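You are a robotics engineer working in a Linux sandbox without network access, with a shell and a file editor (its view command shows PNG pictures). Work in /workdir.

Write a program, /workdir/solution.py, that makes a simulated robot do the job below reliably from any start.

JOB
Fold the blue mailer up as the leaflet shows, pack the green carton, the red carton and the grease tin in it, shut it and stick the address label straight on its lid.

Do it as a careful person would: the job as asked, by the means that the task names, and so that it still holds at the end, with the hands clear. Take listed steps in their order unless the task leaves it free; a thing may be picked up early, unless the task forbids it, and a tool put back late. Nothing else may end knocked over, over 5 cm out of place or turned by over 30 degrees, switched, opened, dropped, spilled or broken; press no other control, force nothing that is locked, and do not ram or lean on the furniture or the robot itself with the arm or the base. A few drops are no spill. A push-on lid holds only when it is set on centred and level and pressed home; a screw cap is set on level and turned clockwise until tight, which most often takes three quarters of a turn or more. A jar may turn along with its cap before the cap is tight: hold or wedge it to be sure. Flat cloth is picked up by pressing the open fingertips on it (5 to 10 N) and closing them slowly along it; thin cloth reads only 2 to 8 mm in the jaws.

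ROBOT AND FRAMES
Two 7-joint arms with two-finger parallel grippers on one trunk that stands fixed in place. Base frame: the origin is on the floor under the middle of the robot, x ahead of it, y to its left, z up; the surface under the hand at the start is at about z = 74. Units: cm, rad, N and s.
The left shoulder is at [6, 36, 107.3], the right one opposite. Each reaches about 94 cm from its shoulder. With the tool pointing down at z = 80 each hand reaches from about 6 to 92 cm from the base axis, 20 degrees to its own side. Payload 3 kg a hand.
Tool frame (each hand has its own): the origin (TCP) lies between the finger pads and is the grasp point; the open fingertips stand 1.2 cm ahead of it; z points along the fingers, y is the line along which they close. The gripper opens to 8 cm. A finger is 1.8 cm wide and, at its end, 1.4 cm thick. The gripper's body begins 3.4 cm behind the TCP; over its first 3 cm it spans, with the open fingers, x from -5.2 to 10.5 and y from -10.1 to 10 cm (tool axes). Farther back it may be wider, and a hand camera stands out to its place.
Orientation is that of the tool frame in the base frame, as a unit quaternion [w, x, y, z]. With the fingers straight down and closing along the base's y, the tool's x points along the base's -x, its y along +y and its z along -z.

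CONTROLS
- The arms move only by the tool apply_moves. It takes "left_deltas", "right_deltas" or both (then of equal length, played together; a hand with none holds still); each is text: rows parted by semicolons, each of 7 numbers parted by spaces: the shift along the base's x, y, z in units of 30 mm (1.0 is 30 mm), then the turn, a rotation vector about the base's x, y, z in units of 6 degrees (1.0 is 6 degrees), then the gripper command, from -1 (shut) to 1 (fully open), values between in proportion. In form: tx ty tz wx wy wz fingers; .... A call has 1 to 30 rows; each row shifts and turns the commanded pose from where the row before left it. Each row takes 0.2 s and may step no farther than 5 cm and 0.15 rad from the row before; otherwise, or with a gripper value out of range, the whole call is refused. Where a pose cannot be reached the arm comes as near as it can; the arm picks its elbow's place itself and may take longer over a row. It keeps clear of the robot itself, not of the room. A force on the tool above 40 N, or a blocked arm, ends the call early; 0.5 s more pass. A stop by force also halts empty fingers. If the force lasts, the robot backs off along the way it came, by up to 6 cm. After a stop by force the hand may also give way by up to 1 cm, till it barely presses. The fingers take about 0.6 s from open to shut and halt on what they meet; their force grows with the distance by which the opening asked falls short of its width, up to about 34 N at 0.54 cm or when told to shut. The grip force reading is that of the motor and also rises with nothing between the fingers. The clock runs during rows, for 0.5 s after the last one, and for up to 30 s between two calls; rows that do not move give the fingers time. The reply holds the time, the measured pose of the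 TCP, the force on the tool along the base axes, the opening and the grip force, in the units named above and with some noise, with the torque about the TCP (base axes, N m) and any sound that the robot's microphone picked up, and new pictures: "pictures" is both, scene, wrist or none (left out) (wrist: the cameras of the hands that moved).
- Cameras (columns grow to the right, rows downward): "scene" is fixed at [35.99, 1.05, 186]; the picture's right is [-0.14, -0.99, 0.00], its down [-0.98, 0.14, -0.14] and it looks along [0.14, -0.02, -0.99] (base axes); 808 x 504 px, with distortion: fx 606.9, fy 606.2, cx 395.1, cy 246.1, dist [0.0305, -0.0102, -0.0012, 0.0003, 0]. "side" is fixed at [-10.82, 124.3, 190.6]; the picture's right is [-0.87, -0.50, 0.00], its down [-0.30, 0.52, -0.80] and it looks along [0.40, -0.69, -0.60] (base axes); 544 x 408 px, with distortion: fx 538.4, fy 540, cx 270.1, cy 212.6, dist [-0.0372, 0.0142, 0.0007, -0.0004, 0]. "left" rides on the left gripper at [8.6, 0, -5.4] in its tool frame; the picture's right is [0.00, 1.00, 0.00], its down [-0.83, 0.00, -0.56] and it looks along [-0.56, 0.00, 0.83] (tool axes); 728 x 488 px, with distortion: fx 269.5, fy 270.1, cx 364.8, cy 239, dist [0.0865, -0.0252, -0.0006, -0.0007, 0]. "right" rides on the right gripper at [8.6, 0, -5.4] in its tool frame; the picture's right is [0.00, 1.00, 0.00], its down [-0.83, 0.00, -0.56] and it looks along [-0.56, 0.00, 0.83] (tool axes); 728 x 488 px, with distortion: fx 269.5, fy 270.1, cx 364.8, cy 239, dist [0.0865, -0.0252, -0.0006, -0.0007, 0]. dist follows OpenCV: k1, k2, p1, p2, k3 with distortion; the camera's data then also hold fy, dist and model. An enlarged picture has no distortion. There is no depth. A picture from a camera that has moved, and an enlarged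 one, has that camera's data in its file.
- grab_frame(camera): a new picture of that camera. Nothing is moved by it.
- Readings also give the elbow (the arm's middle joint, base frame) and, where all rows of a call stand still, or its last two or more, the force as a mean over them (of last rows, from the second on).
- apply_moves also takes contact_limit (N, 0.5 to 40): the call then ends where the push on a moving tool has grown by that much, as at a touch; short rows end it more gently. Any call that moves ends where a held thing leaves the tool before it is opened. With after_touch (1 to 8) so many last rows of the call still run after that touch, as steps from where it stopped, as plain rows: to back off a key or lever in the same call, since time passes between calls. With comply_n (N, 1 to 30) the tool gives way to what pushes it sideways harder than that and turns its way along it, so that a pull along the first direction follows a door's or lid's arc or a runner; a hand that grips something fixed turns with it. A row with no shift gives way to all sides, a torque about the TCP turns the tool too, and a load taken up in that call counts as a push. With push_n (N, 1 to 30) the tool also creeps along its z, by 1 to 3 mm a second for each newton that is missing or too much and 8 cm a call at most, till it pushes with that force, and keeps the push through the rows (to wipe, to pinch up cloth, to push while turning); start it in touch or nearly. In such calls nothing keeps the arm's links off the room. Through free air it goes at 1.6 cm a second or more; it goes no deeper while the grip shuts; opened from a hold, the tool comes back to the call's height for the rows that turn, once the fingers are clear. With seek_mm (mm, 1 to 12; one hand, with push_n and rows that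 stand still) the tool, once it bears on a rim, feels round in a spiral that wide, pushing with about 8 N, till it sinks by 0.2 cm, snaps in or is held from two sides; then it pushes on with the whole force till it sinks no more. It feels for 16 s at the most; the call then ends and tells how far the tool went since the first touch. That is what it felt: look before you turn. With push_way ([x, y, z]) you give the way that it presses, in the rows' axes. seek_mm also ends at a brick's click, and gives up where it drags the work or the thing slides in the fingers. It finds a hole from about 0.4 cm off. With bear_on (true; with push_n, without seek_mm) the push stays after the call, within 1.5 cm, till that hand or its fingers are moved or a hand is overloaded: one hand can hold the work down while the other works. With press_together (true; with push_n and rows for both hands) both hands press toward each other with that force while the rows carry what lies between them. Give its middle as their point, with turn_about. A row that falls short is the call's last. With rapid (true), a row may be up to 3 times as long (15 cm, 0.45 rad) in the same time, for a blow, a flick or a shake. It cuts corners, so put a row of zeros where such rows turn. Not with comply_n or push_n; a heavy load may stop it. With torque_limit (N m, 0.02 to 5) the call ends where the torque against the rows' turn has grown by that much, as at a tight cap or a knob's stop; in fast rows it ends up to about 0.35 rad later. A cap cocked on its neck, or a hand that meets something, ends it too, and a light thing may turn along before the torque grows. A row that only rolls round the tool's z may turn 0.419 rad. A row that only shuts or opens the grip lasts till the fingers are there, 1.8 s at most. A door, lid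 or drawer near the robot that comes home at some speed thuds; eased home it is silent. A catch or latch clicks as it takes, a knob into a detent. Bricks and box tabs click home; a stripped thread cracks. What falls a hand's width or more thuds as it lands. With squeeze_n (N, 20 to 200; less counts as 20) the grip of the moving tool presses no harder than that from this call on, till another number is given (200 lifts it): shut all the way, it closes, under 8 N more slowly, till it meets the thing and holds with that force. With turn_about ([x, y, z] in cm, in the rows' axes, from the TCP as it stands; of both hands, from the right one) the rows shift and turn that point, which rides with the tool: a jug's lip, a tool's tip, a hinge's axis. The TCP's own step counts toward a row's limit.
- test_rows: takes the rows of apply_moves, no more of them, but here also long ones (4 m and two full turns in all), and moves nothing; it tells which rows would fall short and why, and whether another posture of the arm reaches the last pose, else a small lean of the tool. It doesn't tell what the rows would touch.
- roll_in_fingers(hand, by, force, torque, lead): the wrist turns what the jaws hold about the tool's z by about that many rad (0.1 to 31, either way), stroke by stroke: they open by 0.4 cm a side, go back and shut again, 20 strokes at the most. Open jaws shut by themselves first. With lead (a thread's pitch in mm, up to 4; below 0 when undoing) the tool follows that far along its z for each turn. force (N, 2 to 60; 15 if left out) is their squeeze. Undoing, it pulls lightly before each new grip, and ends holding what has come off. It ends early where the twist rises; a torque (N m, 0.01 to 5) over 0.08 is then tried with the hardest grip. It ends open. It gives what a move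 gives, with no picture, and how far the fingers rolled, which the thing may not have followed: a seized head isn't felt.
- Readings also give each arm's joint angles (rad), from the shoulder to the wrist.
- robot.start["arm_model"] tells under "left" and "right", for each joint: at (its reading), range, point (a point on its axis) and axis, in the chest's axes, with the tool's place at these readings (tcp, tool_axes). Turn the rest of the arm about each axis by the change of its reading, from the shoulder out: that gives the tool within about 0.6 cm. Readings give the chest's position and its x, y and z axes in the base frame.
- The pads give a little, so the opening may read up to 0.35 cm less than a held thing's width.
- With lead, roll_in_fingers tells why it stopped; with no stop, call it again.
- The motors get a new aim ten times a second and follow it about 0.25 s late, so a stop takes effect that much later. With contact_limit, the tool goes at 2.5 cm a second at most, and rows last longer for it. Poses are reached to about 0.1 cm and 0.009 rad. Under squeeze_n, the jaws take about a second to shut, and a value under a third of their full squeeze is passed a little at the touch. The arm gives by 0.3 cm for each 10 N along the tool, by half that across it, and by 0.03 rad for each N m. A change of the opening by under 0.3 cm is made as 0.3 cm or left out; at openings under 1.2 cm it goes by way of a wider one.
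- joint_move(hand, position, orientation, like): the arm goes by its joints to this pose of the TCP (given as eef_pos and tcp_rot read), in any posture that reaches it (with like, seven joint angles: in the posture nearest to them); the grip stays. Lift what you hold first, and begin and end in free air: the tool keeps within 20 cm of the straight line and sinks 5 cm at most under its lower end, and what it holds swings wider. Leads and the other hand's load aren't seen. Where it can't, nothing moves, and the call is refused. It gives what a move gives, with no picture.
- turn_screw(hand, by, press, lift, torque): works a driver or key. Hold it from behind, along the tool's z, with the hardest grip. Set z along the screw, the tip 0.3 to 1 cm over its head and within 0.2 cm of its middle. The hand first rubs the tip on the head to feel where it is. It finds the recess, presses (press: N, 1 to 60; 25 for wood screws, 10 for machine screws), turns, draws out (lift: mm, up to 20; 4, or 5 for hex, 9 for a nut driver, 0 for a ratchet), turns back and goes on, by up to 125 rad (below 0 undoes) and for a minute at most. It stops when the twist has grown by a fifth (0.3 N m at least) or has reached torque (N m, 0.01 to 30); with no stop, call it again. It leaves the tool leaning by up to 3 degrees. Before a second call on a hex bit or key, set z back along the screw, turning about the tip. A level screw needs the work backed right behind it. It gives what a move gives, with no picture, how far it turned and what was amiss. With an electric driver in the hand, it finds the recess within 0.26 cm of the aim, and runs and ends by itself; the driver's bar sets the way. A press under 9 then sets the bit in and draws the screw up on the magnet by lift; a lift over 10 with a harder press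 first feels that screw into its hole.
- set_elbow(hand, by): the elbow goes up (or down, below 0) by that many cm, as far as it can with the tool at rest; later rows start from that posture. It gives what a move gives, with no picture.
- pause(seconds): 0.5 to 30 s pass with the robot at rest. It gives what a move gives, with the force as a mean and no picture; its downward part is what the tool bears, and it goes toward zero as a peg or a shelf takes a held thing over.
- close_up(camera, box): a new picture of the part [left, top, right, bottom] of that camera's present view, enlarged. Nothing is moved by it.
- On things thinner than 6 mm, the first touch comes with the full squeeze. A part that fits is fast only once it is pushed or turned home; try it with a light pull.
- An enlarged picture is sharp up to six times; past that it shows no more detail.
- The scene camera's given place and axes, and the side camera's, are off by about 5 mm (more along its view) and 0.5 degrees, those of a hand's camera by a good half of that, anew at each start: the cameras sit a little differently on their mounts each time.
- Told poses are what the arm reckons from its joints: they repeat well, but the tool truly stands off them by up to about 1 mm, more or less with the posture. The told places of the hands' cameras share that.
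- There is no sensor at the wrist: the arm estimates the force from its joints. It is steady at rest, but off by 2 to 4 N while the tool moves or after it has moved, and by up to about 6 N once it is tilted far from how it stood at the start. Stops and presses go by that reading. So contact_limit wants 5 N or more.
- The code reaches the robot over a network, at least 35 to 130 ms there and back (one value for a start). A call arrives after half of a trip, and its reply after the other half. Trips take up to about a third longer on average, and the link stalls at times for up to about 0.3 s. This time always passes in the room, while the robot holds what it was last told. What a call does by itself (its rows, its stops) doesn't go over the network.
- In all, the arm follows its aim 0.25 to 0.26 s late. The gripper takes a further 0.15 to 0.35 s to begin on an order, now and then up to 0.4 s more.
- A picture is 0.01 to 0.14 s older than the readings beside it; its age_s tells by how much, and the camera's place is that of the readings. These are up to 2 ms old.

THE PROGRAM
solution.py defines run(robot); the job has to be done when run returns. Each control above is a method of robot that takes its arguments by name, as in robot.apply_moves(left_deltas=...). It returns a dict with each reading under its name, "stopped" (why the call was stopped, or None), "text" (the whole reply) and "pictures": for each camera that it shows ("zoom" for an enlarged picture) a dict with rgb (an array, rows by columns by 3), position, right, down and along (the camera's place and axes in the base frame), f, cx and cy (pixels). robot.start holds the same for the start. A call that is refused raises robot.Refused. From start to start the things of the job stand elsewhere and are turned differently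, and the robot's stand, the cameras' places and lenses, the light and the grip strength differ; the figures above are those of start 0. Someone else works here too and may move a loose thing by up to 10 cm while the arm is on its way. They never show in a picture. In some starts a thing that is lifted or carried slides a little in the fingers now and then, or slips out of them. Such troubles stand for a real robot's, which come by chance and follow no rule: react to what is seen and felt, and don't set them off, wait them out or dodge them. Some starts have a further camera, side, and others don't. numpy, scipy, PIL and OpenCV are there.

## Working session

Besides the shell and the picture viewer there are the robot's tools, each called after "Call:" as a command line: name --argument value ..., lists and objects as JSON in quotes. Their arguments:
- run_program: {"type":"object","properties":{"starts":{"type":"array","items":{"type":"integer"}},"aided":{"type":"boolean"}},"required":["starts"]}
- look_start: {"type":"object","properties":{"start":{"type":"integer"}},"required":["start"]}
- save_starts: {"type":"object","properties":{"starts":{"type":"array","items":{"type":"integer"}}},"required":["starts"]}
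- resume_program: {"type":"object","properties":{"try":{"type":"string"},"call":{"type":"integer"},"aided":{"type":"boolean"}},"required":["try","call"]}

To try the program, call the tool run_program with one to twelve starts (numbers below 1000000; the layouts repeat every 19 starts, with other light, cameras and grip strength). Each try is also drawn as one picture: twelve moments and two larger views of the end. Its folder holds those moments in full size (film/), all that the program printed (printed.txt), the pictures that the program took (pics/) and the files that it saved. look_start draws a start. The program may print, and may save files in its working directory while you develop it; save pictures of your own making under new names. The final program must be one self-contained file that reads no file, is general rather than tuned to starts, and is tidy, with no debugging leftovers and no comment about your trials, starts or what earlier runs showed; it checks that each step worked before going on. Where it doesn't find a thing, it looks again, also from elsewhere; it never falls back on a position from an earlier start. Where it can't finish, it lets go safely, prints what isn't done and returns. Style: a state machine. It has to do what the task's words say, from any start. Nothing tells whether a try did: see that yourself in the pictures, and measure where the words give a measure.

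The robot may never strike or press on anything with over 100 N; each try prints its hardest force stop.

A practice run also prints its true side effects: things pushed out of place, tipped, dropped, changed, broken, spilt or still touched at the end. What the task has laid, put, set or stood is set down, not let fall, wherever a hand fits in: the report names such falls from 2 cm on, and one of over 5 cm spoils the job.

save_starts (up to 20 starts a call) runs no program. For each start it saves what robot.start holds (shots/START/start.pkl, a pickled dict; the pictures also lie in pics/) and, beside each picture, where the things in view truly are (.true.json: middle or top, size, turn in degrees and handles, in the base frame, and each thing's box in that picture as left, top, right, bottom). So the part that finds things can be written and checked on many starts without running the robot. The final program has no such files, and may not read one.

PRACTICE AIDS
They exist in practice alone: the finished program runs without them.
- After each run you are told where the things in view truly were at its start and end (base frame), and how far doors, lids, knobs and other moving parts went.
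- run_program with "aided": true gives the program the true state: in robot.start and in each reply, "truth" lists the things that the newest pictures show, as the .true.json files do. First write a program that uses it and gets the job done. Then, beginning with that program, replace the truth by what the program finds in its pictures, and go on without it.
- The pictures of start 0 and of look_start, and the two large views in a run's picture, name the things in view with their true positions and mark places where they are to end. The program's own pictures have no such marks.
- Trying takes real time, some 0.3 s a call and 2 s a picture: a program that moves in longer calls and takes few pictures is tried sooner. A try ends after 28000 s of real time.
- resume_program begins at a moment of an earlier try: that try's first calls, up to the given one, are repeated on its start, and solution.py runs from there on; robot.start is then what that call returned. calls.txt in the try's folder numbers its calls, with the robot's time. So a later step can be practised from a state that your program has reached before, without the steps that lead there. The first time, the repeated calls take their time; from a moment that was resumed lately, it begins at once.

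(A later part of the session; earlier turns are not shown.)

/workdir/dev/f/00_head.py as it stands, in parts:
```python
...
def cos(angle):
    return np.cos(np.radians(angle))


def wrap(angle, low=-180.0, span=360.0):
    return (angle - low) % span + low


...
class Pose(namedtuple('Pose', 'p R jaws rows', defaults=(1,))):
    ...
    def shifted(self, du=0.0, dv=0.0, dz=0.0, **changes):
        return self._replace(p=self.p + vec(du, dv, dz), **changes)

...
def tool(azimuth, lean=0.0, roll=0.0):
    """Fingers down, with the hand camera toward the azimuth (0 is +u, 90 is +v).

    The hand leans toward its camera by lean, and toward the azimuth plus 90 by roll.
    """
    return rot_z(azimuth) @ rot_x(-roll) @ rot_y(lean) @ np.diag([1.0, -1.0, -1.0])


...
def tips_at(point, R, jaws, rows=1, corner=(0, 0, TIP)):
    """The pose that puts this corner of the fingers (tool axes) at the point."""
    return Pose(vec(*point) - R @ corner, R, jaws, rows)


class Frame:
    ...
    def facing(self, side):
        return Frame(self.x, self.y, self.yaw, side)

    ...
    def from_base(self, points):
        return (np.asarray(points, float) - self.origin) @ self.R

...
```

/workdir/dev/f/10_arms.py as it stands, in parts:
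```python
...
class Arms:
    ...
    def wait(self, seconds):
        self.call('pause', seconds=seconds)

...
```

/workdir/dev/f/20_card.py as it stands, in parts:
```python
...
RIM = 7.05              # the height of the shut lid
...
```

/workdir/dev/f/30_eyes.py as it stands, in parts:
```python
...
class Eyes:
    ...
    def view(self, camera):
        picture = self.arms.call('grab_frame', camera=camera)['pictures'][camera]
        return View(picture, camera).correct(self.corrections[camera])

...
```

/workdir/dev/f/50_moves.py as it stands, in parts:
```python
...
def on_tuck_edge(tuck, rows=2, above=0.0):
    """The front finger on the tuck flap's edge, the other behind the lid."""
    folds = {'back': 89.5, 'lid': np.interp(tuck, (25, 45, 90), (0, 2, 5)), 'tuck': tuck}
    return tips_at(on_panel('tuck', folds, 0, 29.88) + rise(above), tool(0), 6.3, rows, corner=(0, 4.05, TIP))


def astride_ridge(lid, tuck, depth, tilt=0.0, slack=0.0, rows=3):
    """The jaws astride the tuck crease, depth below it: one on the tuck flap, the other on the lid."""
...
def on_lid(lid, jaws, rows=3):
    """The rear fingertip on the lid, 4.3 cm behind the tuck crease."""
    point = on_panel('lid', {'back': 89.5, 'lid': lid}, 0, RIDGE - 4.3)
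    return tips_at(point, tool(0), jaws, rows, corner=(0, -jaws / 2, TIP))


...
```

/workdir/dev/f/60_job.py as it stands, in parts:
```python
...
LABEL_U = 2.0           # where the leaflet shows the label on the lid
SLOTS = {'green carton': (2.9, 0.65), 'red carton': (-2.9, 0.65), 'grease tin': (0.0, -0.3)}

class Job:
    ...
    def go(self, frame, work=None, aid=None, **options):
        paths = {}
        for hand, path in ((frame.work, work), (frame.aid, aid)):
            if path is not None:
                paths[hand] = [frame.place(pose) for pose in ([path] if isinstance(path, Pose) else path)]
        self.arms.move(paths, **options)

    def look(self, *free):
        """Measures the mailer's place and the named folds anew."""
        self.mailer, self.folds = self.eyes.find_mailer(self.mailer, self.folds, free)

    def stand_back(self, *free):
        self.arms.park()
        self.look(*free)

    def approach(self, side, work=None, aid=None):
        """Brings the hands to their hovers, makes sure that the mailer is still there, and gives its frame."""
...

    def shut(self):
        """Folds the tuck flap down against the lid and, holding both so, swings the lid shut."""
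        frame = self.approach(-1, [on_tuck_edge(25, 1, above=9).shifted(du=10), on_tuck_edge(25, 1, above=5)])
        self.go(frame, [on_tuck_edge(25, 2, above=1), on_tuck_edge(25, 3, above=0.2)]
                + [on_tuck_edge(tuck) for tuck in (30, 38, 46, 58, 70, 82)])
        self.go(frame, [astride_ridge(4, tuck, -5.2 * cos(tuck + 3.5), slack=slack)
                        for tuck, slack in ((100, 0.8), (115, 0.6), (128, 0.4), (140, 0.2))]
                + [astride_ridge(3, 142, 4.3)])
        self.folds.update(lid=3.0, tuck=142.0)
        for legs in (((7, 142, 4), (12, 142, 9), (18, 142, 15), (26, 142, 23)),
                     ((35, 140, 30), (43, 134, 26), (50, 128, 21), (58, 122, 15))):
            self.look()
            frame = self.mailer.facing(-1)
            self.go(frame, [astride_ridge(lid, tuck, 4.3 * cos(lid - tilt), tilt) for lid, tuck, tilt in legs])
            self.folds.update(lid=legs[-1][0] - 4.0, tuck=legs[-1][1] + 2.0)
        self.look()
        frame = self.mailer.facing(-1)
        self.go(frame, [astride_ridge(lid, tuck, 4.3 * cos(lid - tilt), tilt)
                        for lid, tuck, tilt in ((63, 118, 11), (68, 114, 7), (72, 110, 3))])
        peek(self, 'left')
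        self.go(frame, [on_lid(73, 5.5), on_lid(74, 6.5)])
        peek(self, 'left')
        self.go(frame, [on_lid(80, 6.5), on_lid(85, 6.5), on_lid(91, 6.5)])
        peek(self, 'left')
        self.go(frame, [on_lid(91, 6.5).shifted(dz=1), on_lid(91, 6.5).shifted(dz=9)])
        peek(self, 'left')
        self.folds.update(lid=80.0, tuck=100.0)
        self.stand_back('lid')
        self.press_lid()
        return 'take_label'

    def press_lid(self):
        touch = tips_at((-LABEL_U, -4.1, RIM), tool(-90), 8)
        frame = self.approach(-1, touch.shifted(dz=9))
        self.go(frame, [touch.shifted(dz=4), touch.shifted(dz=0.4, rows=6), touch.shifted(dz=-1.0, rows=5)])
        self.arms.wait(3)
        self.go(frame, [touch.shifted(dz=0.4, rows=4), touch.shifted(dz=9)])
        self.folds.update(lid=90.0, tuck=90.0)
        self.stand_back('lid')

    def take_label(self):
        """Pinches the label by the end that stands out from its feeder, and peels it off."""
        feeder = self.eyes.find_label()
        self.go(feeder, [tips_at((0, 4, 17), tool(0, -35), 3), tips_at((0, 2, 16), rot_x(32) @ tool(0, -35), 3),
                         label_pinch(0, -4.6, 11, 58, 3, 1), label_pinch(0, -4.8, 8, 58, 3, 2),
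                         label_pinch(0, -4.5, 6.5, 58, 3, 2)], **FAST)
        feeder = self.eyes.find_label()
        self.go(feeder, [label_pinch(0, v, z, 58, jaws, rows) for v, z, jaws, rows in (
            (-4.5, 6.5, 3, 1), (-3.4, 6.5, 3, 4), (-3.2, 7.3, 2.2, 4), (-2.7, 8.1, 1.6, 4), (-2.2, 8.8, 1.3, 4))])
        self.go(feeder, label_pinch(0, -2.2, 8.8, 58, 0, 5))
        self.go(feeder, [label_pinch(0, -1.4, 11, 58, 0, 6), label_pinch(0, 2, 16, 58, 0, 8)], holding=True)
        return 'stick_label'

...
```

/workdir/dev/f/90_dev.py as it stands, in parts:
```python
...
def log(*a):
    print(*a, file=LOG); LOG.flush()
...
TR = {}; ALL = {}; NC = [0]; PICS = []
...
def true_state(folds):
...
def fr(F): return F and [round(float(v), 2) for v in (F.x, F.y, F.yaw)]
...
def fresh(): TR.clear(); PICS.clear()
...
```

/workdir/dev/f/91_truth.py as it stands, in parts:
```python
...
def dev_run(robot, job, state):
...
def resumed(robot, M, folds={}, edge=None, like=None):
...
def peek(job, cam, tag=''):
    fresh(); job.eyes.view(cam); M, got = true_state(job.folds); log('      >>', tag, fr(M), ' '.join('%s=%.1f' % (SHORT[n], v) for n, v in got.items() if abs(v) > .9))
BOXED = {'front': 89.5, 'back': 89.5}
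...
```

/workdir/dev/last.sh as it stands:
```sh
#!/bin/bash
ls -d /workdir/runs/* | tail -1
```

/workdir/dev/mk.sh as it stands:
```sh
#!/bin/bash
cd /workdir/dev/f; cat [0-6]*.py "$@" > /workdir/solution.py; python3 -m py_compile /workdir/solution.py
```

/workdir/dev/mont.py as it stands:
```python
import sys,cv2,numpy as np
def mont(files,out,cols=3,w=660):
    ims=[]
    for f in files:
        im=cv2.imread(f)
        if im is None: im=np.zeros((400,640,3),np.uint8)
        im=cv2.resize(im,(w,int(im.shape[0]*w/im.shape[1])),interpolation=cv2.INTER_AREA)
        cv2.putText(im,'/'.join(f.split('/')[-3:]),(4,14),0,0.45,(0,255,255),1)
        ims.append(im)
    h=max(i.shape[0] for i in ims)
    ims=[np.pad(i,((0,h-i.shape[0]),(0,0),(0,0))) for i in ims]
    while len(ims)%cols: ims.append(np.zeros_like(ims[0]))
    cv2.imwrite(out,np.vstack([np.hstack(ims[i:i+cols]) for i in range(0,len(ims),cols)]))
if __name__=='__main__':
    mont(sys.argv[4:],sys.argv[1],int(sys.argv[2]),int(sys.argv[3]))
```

```bash
cd /workdir; for r in 069 070 071; do echo "=== $r"; d=$(ls -d runs/${r}_*); ls $d | tr '\n' ' '; cat $d/log.txt | cut -c1-240 | tail -26; done 2>/dev/null | head -120
```

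```text
=== 069
c12.json c12.png c25.json c25.png calls.txt film film.png halt.json halt.png log.txt pics printed.txt solution.py t2.json t2.png t3.json t3.png #1 t=544.0 | l e0.04 F-1,0,1 o6.26 el25,25 
      >>   ([57.0, -0.5, 74.1], -92.0, 0) B=89.2 Ro=89.6 Lt=92.7 Rt=92.8 lid=0.5 tuck=25.2 LB=89.5 Lw=93.2 Rw=93.2
#3 t=545.9 | l e0.18 F0,0,4 o6.28 el25,25 
      >>   ([57.1, -0.5, 74.2], -92.0, 0) B=89.3 Li=86.7 Lt=92.7 Rt=92.8 lid=1.5 tuck=39 LB=89.5 Lw=93.2 Rw=93.1
#5 t=548.2 | l e0.12 F-1,0,3 o6.28 el24,25 
      >> t2  ([58.0, -0.6, 74.1], -93.0, 0) B=89.4 F=89.8 Li=86.7 Ri=86.6 Lt=92.7 Rt=92.8 lid=4.8 tuck=83.1 Lw=93.2 Rw=93.1
#7 t=550.7 | l e0.15 F-1,-1,5 o6.10 el26,24 
      >> t3  ([58.0, -0.6, 74.1], -93.0, 0) B=90.8 F=89.8 Li=86.8 Ri=86.7 Lt=92.6 Rt=92.7 lid=10.7 tuck=122.7 Lw=93.2 Rw=93.1
#9 t=552.4 | l e0.73 F0,1,2 o6.08 el26,24 stopped in row 5 (left hand): the force on the tool changed by as much as was asked; the comman
d 4.579317005123464
      >>   ([58.0, -0.6, 74.1], -93.0, 0) B=90.8 F=89.8 Li=86.8 Ri=86.7 Lt=92.6 Rt=92.7 lid=2.7 tuck=86.4 Lw=93.2 Rw=93.1
#11 t=554.9 | l e0.09 F2,-1,2 o6.16 el25,24 
      >> c12  ([57.1, -0.5, 74.1], -92.0, 0) B=91.1 F=89.8 Li=86.8 Ri=86.7 Lt=92.6 Rt=92.7 lid=8.1 tuck=81 Lw=93.2 Rw=93.1
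#13 t=558.3 | l e0.69 F0,-1,-1 o5.63 el24,24 stopped in row 9 (left hand): the held thing left the tool; the commanded pose is now the measu
#14 t=559.0 | l e0.74 F0,3,12 o5.63 el24,24 
      >> c25  ([54.6, -0.5, 74.2], -92.0, 0) B=90.5 F=89.8 Li=86.8 Lt=92.6 Rt=92.7 lid=-1.3 tuck=91.5 LB=89.5 Lw=93.2 Rw=93.1
#16 t=561.5 | l e2.02 F-1,5,34 o5.67 el24,24 
HALT
      >> halt  ([54.6, -0.5, 74.4], -92.0, 2) B=90.4 F=89.8 Li=86.8 Ri=86.7 Lt=92.6 Rt=92.7 lid=6.4 tuck=88.9 LB=89.5 Lw=93.1 Rw=93.1
=== 070
c12.json c12.png c25.json c25.png c40.json c40.png c54.json c54.png c71.json c71.png c90.json c90.png c91.json c91.png calls.txt f4.json f4.png film film.png log.txt pics printed.txt solution.py t2.json t2.png t3.json t3.png #1 t=544.0 | l e0.05 F-1,0,1 o6.26 el26,25 
      >>   ([57.0, -0.5, 74.1], -92.0, 0) B=89.2 Ro=89.6 Lt=92.7 Rt=92.8 lid=0.5 tuck=25.2 RF=89.5 Lw=93.2 Rw=93.2
#3 t=545.9 | l e0.24 F1,-1,2 o6.28 el24,25 
      >>   ([57.1, -0.5, 74.1], -92.0, 0) B=89.3 Li=86.7 Lt=92.7 Rt=92.8 lid=3.1 tuck=39.1 LB=89.5 Lw=93.2 Rw=93.1
#5 t=547.8 | l e0.16 F0,0,4 o6.28 el24,25 
      >> t2  ([57.3, -0.5, 74.1], -92.0, 0) B=89.4 F=89.8 Li=86.7 Ri=86.6 Lt=92.7 Rt=92.8 lid=4.9 tuck=79 Lw=93.2 Rw=93.1
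#7 t=550.9 | l e0.16 F0,-1,4 o3.74 el26,24 
      >> t3  ([57.4, -0.5, 74.1], -92.0, 0) B=90 F=89.8 Li=86.8 Lt=92.6 Rt=92.7 lid=4.2 tuck=138.2 LB=89.5 Lw=93.2 Rw=93.1
#9 t=552.2 | l e0.16 F0,0,4 o3.74 el26,24 
   REFIND [57.37 -0.5  74.  ] -92.0 B=90 F=89.8 Li=86.8 Lt=92.6 Rt=92.7 lid=4.2 tuck=138.7 LB=89.5 Lw=93.2 Rw=93.1
#12 t=555.4 | l e0.14 F2,-2,2 o4.12 el26,24 
   REFIND [57.33 -0.5  74.  ] -92.0 B=91.1 F=89.8 Li=86.8 Ri=86.7 Lt=92.6 Rt=92.7 lid=7.3 tuck=136.7 Lw=93.2 Rw=93.1
#15 t=558.0 | l e0.55 F0,2,12 o4.45 el25,24 
   REFIND [56.4 -0.5 74. ] -92.0 B=91.1 F=89.8 Li=86.8 Ri=86.7 Lt=92.6 Rt=92.7 lid=11.1 tuck=134 Lw=93.2 Rw=93.1
#18 t=561.2 | l e0.59 F-2,0,11 o5.51 el24,24 
   REFIND [56.34 -0.59 74.  ] -92.0 B=91 F=89.8 Ro=89.6 Li=86.8 Ri=86.7 Lt=92.6 Rt=92.7 lid=31.4 tuck=121.2 Lw=93.2 Rw=93.1
#21 t=563.7 | l e0.39 F1,-1,4 o6.25 el25,24 
      >> c54  ([56.5, -0.6, 74.1], -92.0, 0) B=91.1 F=89.8 Ro=89.6 Li=86.9 Ri=86.8 Lt=92.5 Rt=92.6 lid=45.9 tuck=118.3 Lw=93.2 Rw=93.1
#23 t=566.2 | l e0.48 F-2,2,8 o7.27 el25,24 
      >> c71  ([56.5, -0.6, 74.1], -92.0, 0) B=91.1 F=89.6 Li=86.9 Ri=86.8 Lt=92.5 Rt=92.6 lid=59.3 tuck=106.9 RF=89.5 Lw=93.2 Rw=93.1
#25 t=568.6 | l e0.17 F-4,0,6 o7.94 el25,23 
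      >> c90  ([56.1, -0.5, 74.1], -92.0, 0) B=91 F=89.5 Li=86.9 Ri=86.8 Lt=92.5 Rt=92.6 lid=82 tuck=96.8 RF=89.5 Lw=93.1 Rw=93.1
#27 t=570.5 | l e0.06 F1,-1,-3 o7.97 el22,26 
      >> c91  ([56.1, -0.5, 74.1], -92.0, 0) B=91 F=89.5 Li=86.9 Ri=86.8 Lt=92.5 Rt=92.6 lid=71.3 tuck=103.4 Lw=93.1 Rw=93.1
#29 t=573.6 | l e0.07 F-1,-1,-2 o7.97 el19,37 | r e0.06 F0,-1,1 o3.37 el19,-37 
   FIND [56.1  -0.53 74.  ] -91.8 Lo=89.6 Ro=89.6 Ri=86.8 Lt=92.5 Rt=92.6 Lw=93.1
=== 071
calls.txt f4.json f4.png film film.png log.txt p0.json p0.png p1.json p1.png pics printed.txt solution.py #4 t=579.7 | l e0.04 F-1,-1,2 o7.97 el23,23 
9 [-0.6, -1.0, 1.8] [-0.01 -3.92  8.98]
      >>   ([56.1, -0.5, 74.1], -92.0, 0) B=91 F=89.5 Ri=86.8 Lt=92.5 Rt=92.6 lid=78.9 tuck=99.1 LF=89.5 RF=89.5 Lw=93.1
#6 t=580.9 | l e0.08 F0,-1,1 o7.97 el23,22 
8 [0.2, -1.0, 1.4] [ 0.02 -4.15  7.95]
      >>   ([56.1, -0.5, 74.1], -92.0, 0) B=91.1 F=89.5 Li=86.9 Lt=92.5 Rt=92.6 lid=84.4 tuck=94.9 LF=89.5 RF=89.5 Lw=93.1
#8 t=582.2 | l e0.06 F0,0,2 o7.97 el23,22 
7.5 [-0.3, 0.4, 1.9] [ 0.   -4.15  7.53]
      >>   ([56.1, -0.5, 74.1], -92.0, 0) B=91.1 F=89.3 Ri=86.8 Lt=92.5 Rt=92.6 lid=86.7 tuck=92.8 LF=89.5 RF=89.5 Lw=93.1
#10 t=583.5 | l e0.06 F1,1,1 o7.97 el23,22 
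7.3 [0.6, 1.1, 1.4] [ 0.02 -4.15  7.32]
      >>   ([56.1, -0.5, 74.1], -92.0, 0) B=91.1 F=89.3 Ri=86.8 Lt=92.5 Rt=92.6 lid=87.9 tuck=91.7 LF=89.5 RF=89.5 Lw=93.1
#12 t=584.8 | l e0.05 F0,0,1 o7.97 el23,22 
7.1 [-0.5, 0.0, 1.2] [-0.01 -4.08  7.06]
      >>   ([56.1, -0.5, 74.1], -92.0, 0) B=91.1 F=89.3 Ri=86.8 Lt=92.5 Rt=92.6 lid=89.5 tuck=90.2 LF=89.5 RF=89.5 Lw=93.1
#14 t=586.0 | l e0.03 F0,0,2 o7.97 el23,22 
6.95 [-0.5, -0.1, 1.9] [-0.   -4.07  6.97]
      >>   ([56.1, -0.5, 74.1], -92.0, 0) B=91.1 F=89.3 Lt=92.5 Rt=92.5 lid=90 tuck=89.7 LF=89.5 RF=89.5 Lw=93.1 Rw=93.1
#16 t=587.3 | l e0.04 F1,0,2 o7.97 el24,22 
6.8 [0.7, -0.2, 1.7] [-0.01 -4.08  6.83]
      >>   ([56.1, -0.5, 74.1], -92.0, 0) B=91.1 F=89.3 Lt=92.5 Rt=92.5 lid=91.1 tuck=88.5 LF=89.5 RF=89.5 Lw=93.1 Rw=93.1
#18 t=589.2 | l e0.09 F0,-1,-1 o7.97 el21,24 
      >> p1  ([56.1, -0.5, 74.1], -92.0, 0) B=91.1 F=89.3 Lt=92.5 Rt=92.5 lid=90.8 tuck=88.8 LF=89.5 RF=89.5 Lw=93.1 Rw=93.1
      >>   ([56.1, -0.5, 74.1], -92.0, 0) B=91.1 F=89.3 Lt=92.5 Rt=92.5 lid=90.8 tuck=88.8 LF=89.5 RF=89.5 Lw=93.1 Rw=93.1
#22 t=612.9 | l e0.09 F0,-1,-1 o7.97 el19,37 | r e0.04 F0,-2,-1 o3.37 el19,-37 
   FIND [56.1  -0.53 74.  ] -91.8 Lo=89.6 Ro=89.6 Ri=86.9 Lt=92.5 Rt=92.5 Rw=93.1
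```

```bash
cd /workdir/dev/f; cat > x1.py <<'EOF'
def run(robot):
    job = resumed(robot, (56.4, -.1, -90), dict(BOXED, tuck=25, **{'left wing': 93, 'right wing': 94})); self = job
    frame = self.approach(-1, [on_tuck_edge(25, 1, above=9).shifted(du=10), on_tuck_edge(25, 1, above=5)])
    self.go(frame, [on_tuck_edge(25, 2, above=1), on_tuck_edge(25, 3, above=0.2)]
            + [on_tuck_edge(tuck) for tuck in (30, 38, 46, 58, 70, 82)])
    self.go(frame, [astride_ridge(4, tuck, -5.2 * cos(tuck + 3.5), slack=slack)
                    for tuck, slack in ((100, 0.8), (115, 0.6), (128, 0.4), (140, 0.2))]
            + [astride_ridge(3, 142, 4.3)])
    self.folds.update(lid=3.0, tuck=142.0)
    for legs in (((7, 142, 4), (12, 142, 9), (18, 142, 15), (26, 142, 23)),
                 ((35, 140, 30), (43, 134, 26), (50, 128, 21), (58, 122, 15)),
                 ((63, 118, 11), (68, 114, 7), (72, 110, 3))):
        self.look()
        frame = self.mailer.facing(-1)
        self.go(frame, [astride_ridge(lid, tuck, 4.3 * cos(lid - tilt), tilt) for lid, tuck, tilt in legs])
        self.folds.update(lid=legs[-1][0] - 4.0, tuck=legs[-1][1] + 2.0)
    self.look(); frame = self.mailer.facing(-1)
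    self.go(frame, [on_lid(73, 5.5), on_lid(74, 6.5)])
    peek(self, 'left')
    self.go(frame, [on_lid(80, 6.5), on_lid(85, 6.5), on_lid(91, 6.5)])
    peek(self, 'left', 91)
    self.go(frame, [on_lid(95, 6.5)])
    peek(self, 'left', 95)
    self.arms.wait(10)
    for a in (95, 91, 88, 85, 82, 78):
        self.go(frame, [on_lid(a, 6.5)]); peek(self, 'left', a)
EOF
../mk.sh 90_dev.py 91_truth.py x1.py; grep -n "273\|274" /workdir/runs/085_start19/calls.txt | head
```

```text
113:113 273.0 s close_up
114:114 273.1 s grab_frame
115:115 273.1 s grab_frame
273:273 564.3 s apply_moves
274:274 564.4 s close_up
```

Call:
resume_program --try "085_start19" --call 273 --aided true

```text
start 19: the program ran to its end; ended at 609 s after 41 calls; force stops 0; side effects: none; picture: runs/089_start19/film.png
truly, at the start (base frame, cm): blue mailer middle [46.0, 2.7, 74.1], turned -73.0 degrees; green carton middle [63.1, 35.1, 75.6], turned -100.0 degrees; blue mailer inside top [46.3, 2.9, 74.3], turned -73.0 degrees; red carton middle [55.4, 36.4, 75.6], turned -100.0 degrees; grease tin middle [47.9, 37.7, 75.6], turned -100.0 degrees; address label middle [48.1, -36.6, 81.5], turned -85.0 degrees; order board middle [55.2, 36.4, 74.4], turned -100.0 degrees; orange towel middle [64.8, 56.0, 75.9], its own corners [[61.8, 51.2, 74.3], [56.2, 59.6, 74.3], [59.7, 60.9, 78.0], [77.1, 47.5, 74.3]], 36% lying open; blue mailer left lid wing middle [59.8, 18.9, 74.1], turned to 0.0 degrees (shut 90.0, open 0.0); blue mailer right back ear middle [58.1, -6.1, 74.1], turned to 0.0 degrees (shut 90.0, open 0.0); blue mailer right inner wall middle [52.2, -17.1, 74.1], turned to 0.0 degrees (shut 90.0, open 0.0); blue mailer right wall top middle [51.0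, -13.6, 74.1], turned to 0.0 degrees (shut 90.0, open 0.0); blue mailer right outer wall middle [49.9, -10.0, 74.1], turned to -0.0 degrees (shut 90.0, open 0.0); blue mailer left back ear middle [50.9, 16.9, 74.1], turned to 0.0 degrees (shut 90.0, open 0.0); blue mailer right lid wing middle [66.5, -2.7, 74.1], turned to 0.0 degrees (shut 90.0, open 0.0); blue mailer left inner wall middle [39.8, 22.6, 74.1], turned to 0.0 degrees (shut 90.0, open 0.0)
truly, at the end (base frame, cm): blue mailer middle [54.6, -0.1, 74.1], turned -90.0 degrees; green carton middle [55.4, -3.2, 75.1], turned 0.0 degrees; red carton middle [55.4, 3.0, 75.1], turned 0.0 degrees; grease tin middle [54.5, -0.2, 76.7], turned -100.0 degrees; address label middle [48.1, -36.6, 81.5], turned -85.0 degrees; blue mailer lid middle [54.6, -0.1, 80.8], turned to 91.4 degrees (shut 90.0, open 0.0); blue mailer tuck flap middle [49.2, -0.1, 77.5], turned to 88.3 degrees (shut 90.0, open 0.0); blue mailer front wall middle [48.9, -0.1, 77.6], turned to 89.3 degrees (shut 90.0, open 0.0); blue mailer right wall top middle [54.6, -9.6, 81.1], turned to 83.0 degrees (shut 90.0, open 0.0); blue mailer left wall top middle [54.6, 9.4, 81.1], turned to 81.3 degrees (shut 90.0, open 0.0); blue mailer right lid wing middle [54.7, -8.6, 78.3], turned to 94.2 degrees (shut 90.0, open 0.0); blue mailer back wall middle [60.2, -0.1, 77.6], turned to 91.0 degrees (shut 90.0, open 0.0); blue mailer left lid wing middle [54.8, 8.4, 78.3], turned to 93.2 degrees (shut 90.0, open 0.0); blue mailer right inner wall middle [54.6, -9.3, 77.7], turned to 96.3 degrees (shut 90.0, open 0.0); blue mailer right front ear middle [51.4, -9.6, 77.5], turned to 89.5 degrees (shut 90.0, open 0.0); blue mailer left inner wall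 middle [54.6, 9.0, 77.8], turned to 98.0 degrees (shut 90.0, open 0.0)
truly, parts that move: blue mailer left lid wing turns from 90 (shut) to 0 (open) degrees: 0 at the start, 0 to 93.3 on the way, 93.2 at the end; blue mailer right back ear turns from 90 (shut) to 0 (open) degrees: 0 at the start, 0 to 89.5 on the way, 89.5 at the end; blue mailer right inner wall turns from 90 (shut) to 0 (open) degrees: 0 at the start, 0 to 96.4 on the way, 96.3 at the end; blue mailer right wall top turns from 90 (shut) to 0 (open) degrees: 0 at the start, 0 to 83 on the way, 83 at the end; blue mailer right outer wall turns from 90 (shut) to 0 (open) degrees: -0 at the start, -0 to 89.6 on the way, 89.6 at the end; blue mailer left back ear turns from 90 (shut) to 0 (open) degrees: 0 at the start, 0 to 89.5 on the way, 89.5 at the end; blue mailer right lid wing turns from 90 (shut) to 0 (open) degrees: 0 at the start, 0 to 94.3 on the way, 94.2 at the end; blue mailer left inner wall turns from 90 (shut) to 0 (open) degrees: 0 at the start, 0 to 98.1 on the way, 98 at the end
```

```bash
cd /workdir; cat $(dev/last.sh)/log.txt | cut -c1-200
```

```text
#1 t=567 approach:640 | l e0.09 F1,1,1 o6.28 el24,25 
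      LOOK look:631<approach:641 [56.39, -0.1, -89.99] d=0.01 B=89 tuck=25 Ro=90 Rt=83 Ri=96 RB=90 Rw=94 Lt=81 Li=98 LB=90 Lw=93
#5 t=571  | l e0.21 F-1,3,2 o6.28 el23,25 
#6 t=575  | l e0.13 F-1,1,5 o3.43 el25,24 
      LOOK look:631 [56.42, -0.1, -90.0] d=0.03 F=90 B=90 lid=3 tuck=142 Rt=83 Ri=96 Rw=94 Lt=81 Li=98 Lw=93
#10 t=578  | l e0.12 F3,0,3 o3.47 el21,22 
      LOOK look:631 [56.21, -0.1, -90.0] d=0.21 F=90 B=91 lid=22 tuck=144 Rt=83 Ri=96 Rw=94 Lt=81 Li=98 Lw=93
#14 t=581  | l e0.22 F1,2,6 o3.98 el22,23 
      LOOK look:631 [55.85, -0.1, -89.96] d=0.37 F=90 B=91 lid=52 tuck=128 Rt=83 Ri=96 Rw=94 Lt=81 Li=98 Lw=93
#18 t=584  | l e0.26 F0,2,6 o4.68 el23,24 
      LOOK look:631 [55.51, -0.2, -90.0] d=0.36 F=90 B=91 lid=65 tuck=117 Rt=83 Ri=96 Rw=94 Lt=81 Li=98 Lw=93
#22 t=587  | l e0.09 F2,1,2 o6.51 el23,24 
      >>  [54.55, -0.1, -89.94] F=89.5 B=91.1 lid=67.3 tuck=105.0 Rt=83.0 Ri=96.3 RF=89.5 Rw=94.2 Lt=81.3 Lw=93.2
#24 t=589  | l e0.08 F-1,1,4 o6.47 el24,23 
      >> 91 [54.56, -0.1, -89.94] F=89.3 B=91.0 lid=88.0 tuck=91.6 Rt=83.0 Ri=96.3 RF=89.5 Rw=94.2 Lt=81.3 Lw=93.2
#26 t=590  | l e0.21 F-2,2,5 o6.47 el24,23 
      >> 95 [54.57, -0.1, -89.96] F=89.3 B=91.0 lid=91.4 tuck=88.3 Rt=83.0 Ri=96.3 RF=89.5 Rw=94.2 Lt=81.3 Lw=93.2
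#28 t=601 pause 
#29 t=602  | l e0.21 F-2,2,5 o6.47 el24,23 
      >> 95 [54.57, -0.1, -89.96] F=89.3 B=91.0 lid=91.4 tuck=88.3 Rt=83.0 Ri=96.3 RF=89.5 Rw=94.2 Lt=81.3 Lw=93.2
#31 t=603  | l e0.08 F1,-1,0 o6.47 el24,23 
      >> 91 [54.57, -0.1, -89.96] F=89.3 B=91.0 lid=91.4 tuck=88.3 Rt=83.0 Ri=96.3 RF=89.5 Rw=94.2 Lt=81.3 Lw=93.2
#33 t=605  | l e0.05 F0,0,0 o6.47 el24,23 
      >> 88 [54.57, -0.1, -89.96] F=89.3 B=91.0 lid=91.4 tuck=88.3 Rt=83.0 Ri=96.3 RF=89.5 Rw=94.2 Lt=81.3 Lw=93.2
#35 t=606  | l e0.09 F0,0,-1 o6.47 el24,24 
      >> 85 [54.57, -0.1, -89.96] F=89.3 B=91.0 lid=91.4 tuck=88.3 Rt=83.0 Ri=96.3 RF=89.5 Rw=94.2 Lt=81.3 Lw=93.2
#37 t=607  | l e0.09 F2,1,-1 o6.47 el24,24 
      >> 82 [54.57, -0.1, -89.96] F=89.3 B=91.0 lid=91.4 tuck=88.3 Rt=83.0 Ri=96.3 RF=89.5 Rw=94.2 Lt=81.3 Lw=93.2
#39 t=609  | l e0.09 F1,1,2 o6.47 el23,24 
      >> 78 [54.57, -0.1, -89.96] F=89.3 B=91.0 lid=91.4 tuck=88.3 Rt=83.0 Ri=96.3 RF=89.5 Rw=94.2 Lt=81.3 Lw=93.2
```

```bash
cd /workdir/dev/f; python3 - <<'EOF'
s=open('60_job.py').read()
a=s.index("    def shut(self):"); b=s.index("    def take_label(self):")
new='''    def shut(self):
        """Folds the tuck flap down against the lid and, holding both so, swings the lid shut."""
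        lid, tuck = self.folds['lid'], self.folds['tuck']
        if lid < 18:
            self.fold_tuck(tuck)
        elif lid < 62 or tuck + lid < 160:
            self.take_ridge(lid, tuck)
        else:
            self.approach(-1, on_lid(lid, 6.5).shifted(dz=6))
        for legs in SWING:
            legs = [leg for leg in legs if leg[0] > self.folds['lid'] + 2]
            if legs and self.folds['lid'] + self.folds['tuck'] < 182:
                self.look()
                self.go(self.mailer.facing(-1), [astride_ridge(lid, tuck, 4.3 * cos(lid - tilt), tilt)
                                                 for lid, tuck, tilt in legs])
                self.folds.update(lid=legs[-1][0] - 6.0, tuck=legs[-1][1] + 4.0)
        self.look()
        frame, start = self.mailer.facing(-1), self.folds['lid'] + 7
        self.go(frame, [on_lid(start, 5.5), on_lid(start + 1, 6.5)])
        self.folds.update(lid=start - 6, tuck=178 - start)
        self.look()
        frame = self.mailer.facing(-1)
        self.go(frame, [on_lid(lid, 6.5) for lid in (80, 85, 91, 97) if lid > start])
        self.arms.wait(12)
        self.go(frame, [on_lid(91, 6.5), on_lid(84, 6.5), on_lid(84, 6.5).shifted(dz=8)])
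        self.folds.update(lid=91.0, tuck=88.5)
        self.stand_back('lid', 'tuck')
        return 'take_label' if self.folds['lid'] > 88 else 'shut'

    def fold_tuck(self, tuck):
        """One finger bears the tuck flap down while the other backs the upright lid."""
        frame = self.approach(-1, [on_tuck_edge(25, 1, above=9).shifted(du=10), on_tuck_edge(25, 1, above=5)])
        self.go(frame, [on_tuck_edge(25, 2, above=1), on_tuck_edge(25, 3, above=0.2)]
                + [on_tuck_edge(tuck) for tuck in (30, 38, 46, 58, 70, 82)])
        self.go(frame, [astride_ridge(4, tuck, -5.2 * cos(tuck + 3.5), slack=slack)
                        for tuck, slack in ((100, 0.8), (115, 0.6), (128, 0.4), (140, 0.2))]
                + [astride_ridge(3, 142, 4.3)])
        self.folds.update(lid=3.0, tuck=142.0)

    def take_ridge(self, lid, tuck):
        """Gets astride the tuck crease of a lid that has sprung half open."""
        tilt = max(lid - (180 - tuck) / 2, 0) + 8
        first = astride_ridge(lid, tuck, 2.0, tilt, 0.6)
        frame = self.approach(-1, first.shifted(dz=7, jaws=first.jaws + 1))
        goal = np.interp(lid, *zip(*[leg[:2] for legs in SWING for leg in legs]))
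        self.go(frame, [first.shifted(dz=2, jaws=first.jaws + 1), first]
                + [astride_ridge(lid + 3, tuck + (goal - tuck) * share, 2 + (4.3 * cos(lid - tilt) - 2) * share, tilt)
                   for share in (0.2, 0.4, 0.6, 0.8, 1)])
        self.folds['tuck'] = goal

    def press_lid(self):
        touch = tips_at((-LABEL_U, -4.1, RIM), tool(-90), 8)
        frame = self.approach(-1, touch.shifted(dz=9))
        self.go(frame, [touch.shifted(dz=4), touch.shifted(dz=0.4, rows=6), touch.shifted(dz=-1.0, rows=5)])
        self.arms.wait(5)
        self.go(frame, [touch.shifted(dz=0.4, rows=4), touch.shifted(dz=9)])
        self.folds.update(lid=91.0, tuck=88.5)
        self.stand_back('lid')

'''
s=s[:a]+new+s[b:]
s=s.replace('''SLOTS = {''','''SWING = (((7, 142, 4), (12, 142, 9), (18, 142, 15), (26, 142, 23)),      # lid, tuck flap, the hand's tilt
         ((35, 140, 30), (43, 134, 26), (50, 128, 21), (58, 122, 15)),
         ((63, 118, 11), (68, 114, 7), (72, 110, 3)))
SLOTS = {''')
s=s.replace("if legs and self.folds['lid'] + self.folds['tuck'] < 182:","if legs and astride:")
s=s.replace('''        if lid < 18:
            self.fold_tuck(tuck)
        elif lid < 62 or tuck + lid < 160:
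''','''        astride = lid < 62
        if lid < 18:
            self.fold_tuck(tuck)
        elif astride:
''')
open('60_job.py','w').write(s)
EOF
cat > x1.py <<'EOF'
def run(robot):
    job = resumed(robot, (54.6, -.1, -90), dict(BOXED, tuck=88.5, lid=91, **{'left wing': 93, 'right wing': 94})); self = job
    go = job.go
    def go2(*a, **k):
        go(*a, **k); fresh(); job.eyes.view('scene'); M, got = true_state(job.folds); t = TR.get('address label')
        log('      >>', fr(M), got.get('lid'), t and (M.from_base(t['centre']), wrap(t['yaw'] - M.yaw), t['tilt']))
    job.go = go2
    job.go(job.mailer.facing(-1), on_lid(78, 6.5).shifted(dz=8)); job.stand_back()
    dev_run(robot, job, 'take_label')
EOF
../mk.sh 90_dev.py 91_truth.py x1.py; tail -3 /workdir/runs/089_start19/calls.txt
```

```text
312 607.2 s grab_frame
313 608.6 s apply_moves
314 608.7 s grab_frame
```

Call:
resume_program --try "089_start19" --call 314 --aided true

```text
start 19: the program ran to its end; ended at 689 s after 69 calls; force stops 0; side effects: none; picture: runs/090_start19/film.png
truly, at the start (base frame, cm): blue mailer middle [46.0, 2.7, 74.1], turned -73.0 degrees; green carton middle [63.1, 35.1, 75.6], turned -100.0 degrees; blue mailer inside top [46.3, 2.9, 74.3], turned -73.0 degrees; red carton middle [55.4, 36.4, 75.6], turned -100.0 degrees; grease tin middle [47.9, 37.7, 75.6], turned -100.0 degrees; address label middle [48.1, -36.6, 81.5], turned -85.0 degrees; order board middle [55.2, 36.4, 74.4], turned -100.0 degrees; orange towel middle [64.8, 56.0, 75.9], its own corners [[61.8, 51.2, 74.3], [56.2, 59.6, 74.3], [59.7, 60.9, 78.0], [77.1, 47.5, 74.3]], 36% lying open; blue mailer left lid wing middle [59.8, 18.9, 74.1], turned to 0.0 degrees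 (shut 90.0, open 0.0); blue mailer right back ear middle [58.1, -6.1, 74.1], turned to 0.0 degrees (shut 90.0, open 0.0); blue mailer right inner wall middle [52.2, -17.1, 74.1], turned to 0.0 degrees (shut 90.0, open 0.0); blue mailer right wall top middle [51.0, -13.6, 74.1], turned to 0.0 degrees (shut 90.0, open 0.0); blue mailer right outer wall middle [49.9, -10.0, 74.1], turned to -0.0 degrees (shut 90.0, open 0.0); blue mailer left back ear middle [50.9, 16.9, 74.1], turned to 0.0 degrees (shut 90.0, open 0.0); blue mailer right lid wing middle [66.5, -2.7, 74.1], turned to 0.0 degrees (shut 90.0, open 0.0); blue mailer left inner wall middle [39.8, 22.6, 74.1], turned to 0.0 degrees (shut 90.0, open 0.0)
truly, at the end (base frame, cm): blue mailer middle [54.5, -0.2, 74.1], turned -90.0 degrees; green carton middle [55.3, -3.2, 75.1], turned 0.0 degrees; red carton middle [55.3, 3.0, 75.1], turned 0.0 degrees; grease tin middle [54.5, -0.2, 76.7], turned -100.0 degrees; address label middle [55.1, -2.2, 81.1], turned -90.0 degrees; label feeder middle [52.4, -36.2, 77.7], turned -85.0 degrees; order board middle [55.2, 36.4, 74.4], turned -100.0 degrees; orange towel middle [64.8, 56.0, 75.9], its own corners [[61.8, 51.2, 74.3], [56.2, 59.6, 74.3], [59.7, 60.9, 78.0], [77.1, 47.5, 74.3]], 36% lying open; teal swim shirt middle [68.7, -57.9, 77.2], its own corners (two of the hem, then the upper outer ends) [[76.6, -57.5, 74.1], [69.4, -58.3, 74.1], [63.8, -48.1, 74.1], [74.2, -65.6, 74.1]], the middle of its top edge [60.3, -55.7, 74.5], 21% lying open; blue mailer right wall top middle [54.5, -9.7, 81.1], turned to 83.1 degrees (shut 90.0, open 0.0); blue mailer left wall top middle [54.5, 9.4, 81.1], turned to 81.3 degrees (shut 90.0, open 0.0); blue mailer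 right outer wall middle [54.5, -10.0, 77.6], turned to 89.6 degrees (shut 90.0, open 0.0); blue mailer left outer wall middle [54.5, 9.7, 77.6], turned to 89.7 degrees (shut 90.0, open 0.0); blue mailer right inner wall middle [54.5, -9.3, 77.7], turned to 96.3 degrees (shut 90.0, open 0.0); blue mailer right lid wing middle [54.7, -8.7, 78.3], turned to 94.1 degrees (shut 90.0, open 0.0); blue mailer left inner wall middle [54.5, 9.0, 77.8], turned to 98.0 degrees (shut 90.0, open 0.0)
truly, parts that move: blue mailer left lid wing turns from 90 (shut) to 0 (open) degrees: 0 at the start, 0 to 93.3 on the way, 93.2 at the end; blue mailer right back ear turns from 90 (shut) to 0 (open) degrees: 0 at the start, 0 to 89.5 on the way, 89.5 at the end; blue mailer right inner wall turns from 90 (shut) to 0 (open) degrees: 0 at the start, 0 to 96.4 on the way, 96.3 at the end; blue mailer right wall top turns from 90 (shut) to 0 (open) degrees: 0 at the start, 0 to 83.1 on the way, 83.1 at the end; blue mailer right outer wall turns from 90 (shut) to 0 (open) degrees: -0 at the start, -0 to 89.6 on the way, 89.6 at the end; blue mailer left back ear turns from 90 (shut) to 0 (open) degrees: 0 at the start, 0 to 89.5 on the way, 89.5 at the end; blue mailer right lid wing turns from 90 (shut) to 0 (open) degrees: 0 at the start, 0 to 94.3 on the way, 94.1 at the end; blue mailer left inner wall turns from 90 (shut) to 0 (open) degrees: 0 at the start, 0 to 98.1 on the way, 98 at the end
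```

```bash
cd /workdir; cat $(dev/last.sh)/log.txt | cut -c1-200
```

```text
#1 t=610  | l e0.05 F1,0,-1 o6.47 el19,26 
      >> [54.58, -0.1, -90.0] 91.4 (array([36.5 , -6.48,  7.5 ]), np.float64(5.001591574084841), 0)
#3 t=613 stand_back:637 | l e0.09 F0,0,1 o6.47 el12,37 | r e0.03 F0,-2,-1 o3.35 el12,-37 
      LOOK look:634<stand_back:638 [54.6, -0.12, -89.98] d=0.03 Ro=90 Rt=83 Ri=96 Rw=94 Lo=90 Lt=81 Li=98 LB=90
== take_label
#9 t=620 take_label:981 | r e0.02 F-2,-1,1 o2.96 el10,-60 
      >> [54.58, -0.12, -89.92] 91.4 (array([36.48, -6.53,  7.5 ]), np.float64(4.921463636728504), 0)
#13 t=624 take_label:985 | r e0.05 F-1,-1,-1 o1.29 el11,-58 
      >> [54.58, -0.12, -89.92] 91.4 (array([36.38, -5.93,  8.7 ]), np.float64(4.921463636728504), 2)
#15 t=626 take_label:987 | r e0.06 F-3,-2,0 o0.04 el10,-59 
      >> [54.58, -0.12, -89.92] 91.4 (array([36.48, -6.03,  8.7 ]), np.float64(4.921463636728504), 0)
#17 t=630 take_label:988 | r e0.02 F0,-1,0 o0.04 el10,-51 
      >> [54.58, -0.12, -89.92] 91.4 (array([36.18, -3.13, 13.6 ]), np.float64(4.921463636728504), 61)
== stick_label
#19 t=632 approach:643 | r e0.05 F0,1,-1 o0.04 el27,-37 
      >> [54.58, -0.12, -90.0] 91.4 (array([ 2.08, -0.88, 13.2 ]), np.float64(0.0044399634045930725), 40)
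      LOOK look:634<approach:644<stick_label:997 [54.58, -0.11, -89.93] d=0.03 F=89 B=91 lid=91 tuck=88 Ro=90 Rt=83 Ri=96 RF=90 Rw=94 Lt=81 Lw=93
      HELD (array([ 2.09, -0.88, 13.2 ]), -90.0, 40)
#27 t=638 stick_label:999 | l e0.15 F3,1,0 o2.38 el32,23 | r e0.04 F-1,0,-1 o0.04 el32,-39 
      >> [54.58, -0.11, -89.93] 91.3 (array([2.09, 1.32, 9.5 ]), np.float64(-0.0685355702418633), 37)
#29 t=641 stick_label:1001 | r e0.07 F-1,0,-1 o0.04 el33,-39 
      >> [54.54, -0.11, -90.17] 90.9 (array([2.09, 0.87, 8.1 ]), np.float64(0.17035613349003143), 5)
#31 t=644 stick_label:1002 | l e0.48 F-3,0,13 o2.38 el32,23 
      >> [54.57, -0.11, -89.91] 89.9 (array([2.09, 0.83, 8.1 ]), np.float64(-0.0919831459753766), 6)
#33 t=646 stick_label:1003 | r e0.03 F-1,-1,-2 o1.52 el33,-39 
      >> [54.5, -0.17, -89.97] 91.4 (array([2.03, 0.9 , 8.1 ]), np.float64(-0.02742517213920337), 4)
#35 t=649 stick_label:1004 | r e0.06 F0,0,-1 o1.52 el33,-39 
      >> [54.5, -0.16, -89.94] 91.5 (array([2.05, 0.59, 7.2 ]), np.float64(-0.05531059559706364), 4)
#37 t=652 stick_label:1005 | l e0.13 F0,0,-1 o2.38 el31,24 | r e0.07 F1,-1,0 o1.52 el24,-57 
      >> [54.5, -0.17, -90.01] 84.8 (array([2.03, 0.6 , 7.6 ]), np.float64(0.010868823263308514), 4)
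#39 t=655 stand_back:637 | l e0.04 F2,1,1 o2.38 el12,37 | r e0.06 F1,-1,1 o1.52 el15,-65 
#40 t=659 joint_move | r e0.05 F0,-1,1 o1.52 el12,-37 
   straighten right [ 1.62 -1.33 -1.28  2.07 -0.9   1.48 -0.96] [-0.03 -0.05 -0.12  2.12  0.41  1.17 -1.9 ]
      LOOK look:634<stand_back:638<stick_label:1007 [54.5, -0.15, -90.0] d=0.10 Ro=90 Rt=83 Ri=96 Rw=94 Lo=90 Lt=81 Lw=93
#44 t=662 approach:643 | l e0.07 F1,1,1 o2.38 el24,23 
      >> [54.5, -0.17, -90.01] 84.8 (array([2.03, 0.6 , 7.6 ]), np.float64(0.010868823263308514), 4)
      LOOK look:634<approach:644<stick_label:1009 [54.5, -0.17, -90.01] d=0.03 F=89 B=91 lid=85 tuck=94 Ro=90 Rt=83 Ri=96 RF=90 Rw=94 Lt=81 Li=98 Lw=93
#49 t=669 stick_label:1010 | l e0.10 F2,0,0 o2.07 el23,22 
#50 t=672 stick_label:1010 | l e0.11 F2,0,-1 o2.07 el23,22 
      >> [54.53, -0.18, -90.09] 81.5 (array([2.02, 0.68, 7.9 ]), np.float64(0.0941792932811154), 8)
#52 t=674 approach:643 | l e0.09 F0,1,0 o8.00 el19,25 
      >> [54.53, -0.18, -90.09] 81.5 (array([2.02, 0.68, 7.9 ]), np.float64(0.0941792932811154), 8)
      LOOK look:634<approach:644<press_lid:971<stick_label:1012 [54.53, -0.18, -90.09] d=0.05 F=89 B=91 lid=82 tuck=97 Ro=90 Rt=83 Ri=96 RF=90 Rw=94 Lt=81 Lw=93
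#57 t=677 press_lid:972 | l e0.68 F-2,6,18 o8.00 el23,22 
      >> [54.55, -0.16, -89.8] 91.5 (array([2.04, 0.54, 7.  ]), np.float64(-0.1976297557015414), 2)
#59 t=683 pause 
#60 t=685 press_lid:974 | l e0.07 F2,0,0 o8.00 el19,24 
      >> [54.51, -0.19, -90.01] 91.0 (array([2.01, 0.59, 7.1 ]), np.float64(0.01409156666110789), 2)
#62 t=688 stand_back:637 | l e0.10 F1,0,0 o8.00 el12,37 | r e0.03 F2,-2,1 o1.52 el12,-37 
      LOOK look:634<stand_back:638<press_lid:976<stick_label:1012 [54.5, -0.17, -90.0] d=0.05 Ro=90 Rt=83 Ri=96 Rw=94 Lo=90 Lt=81 Li=98
END [54.5, -0.17, -90.0] Ro=90 Rt=83 Ri=96 Rw=94 Lo=90 Lt=81 Li=98 (array([2.03, 0.6 , 7.1 ]), np.float64(0.0), 2)
```

```bash
cd /workdir; ls runs/090_start19/pics/*.png | tail -4; python3 dev/mont.py v/m1.png 3 620 $(ls runs/090_start19/pics/*.png | tail -3)
```

```text
runs/090_start19/pics/427_right.png
runs/090_start19/pics/428_zoom.png
runs/090_start19/pics/429_left.png
runs/090_start19/pics/430_right.png
```

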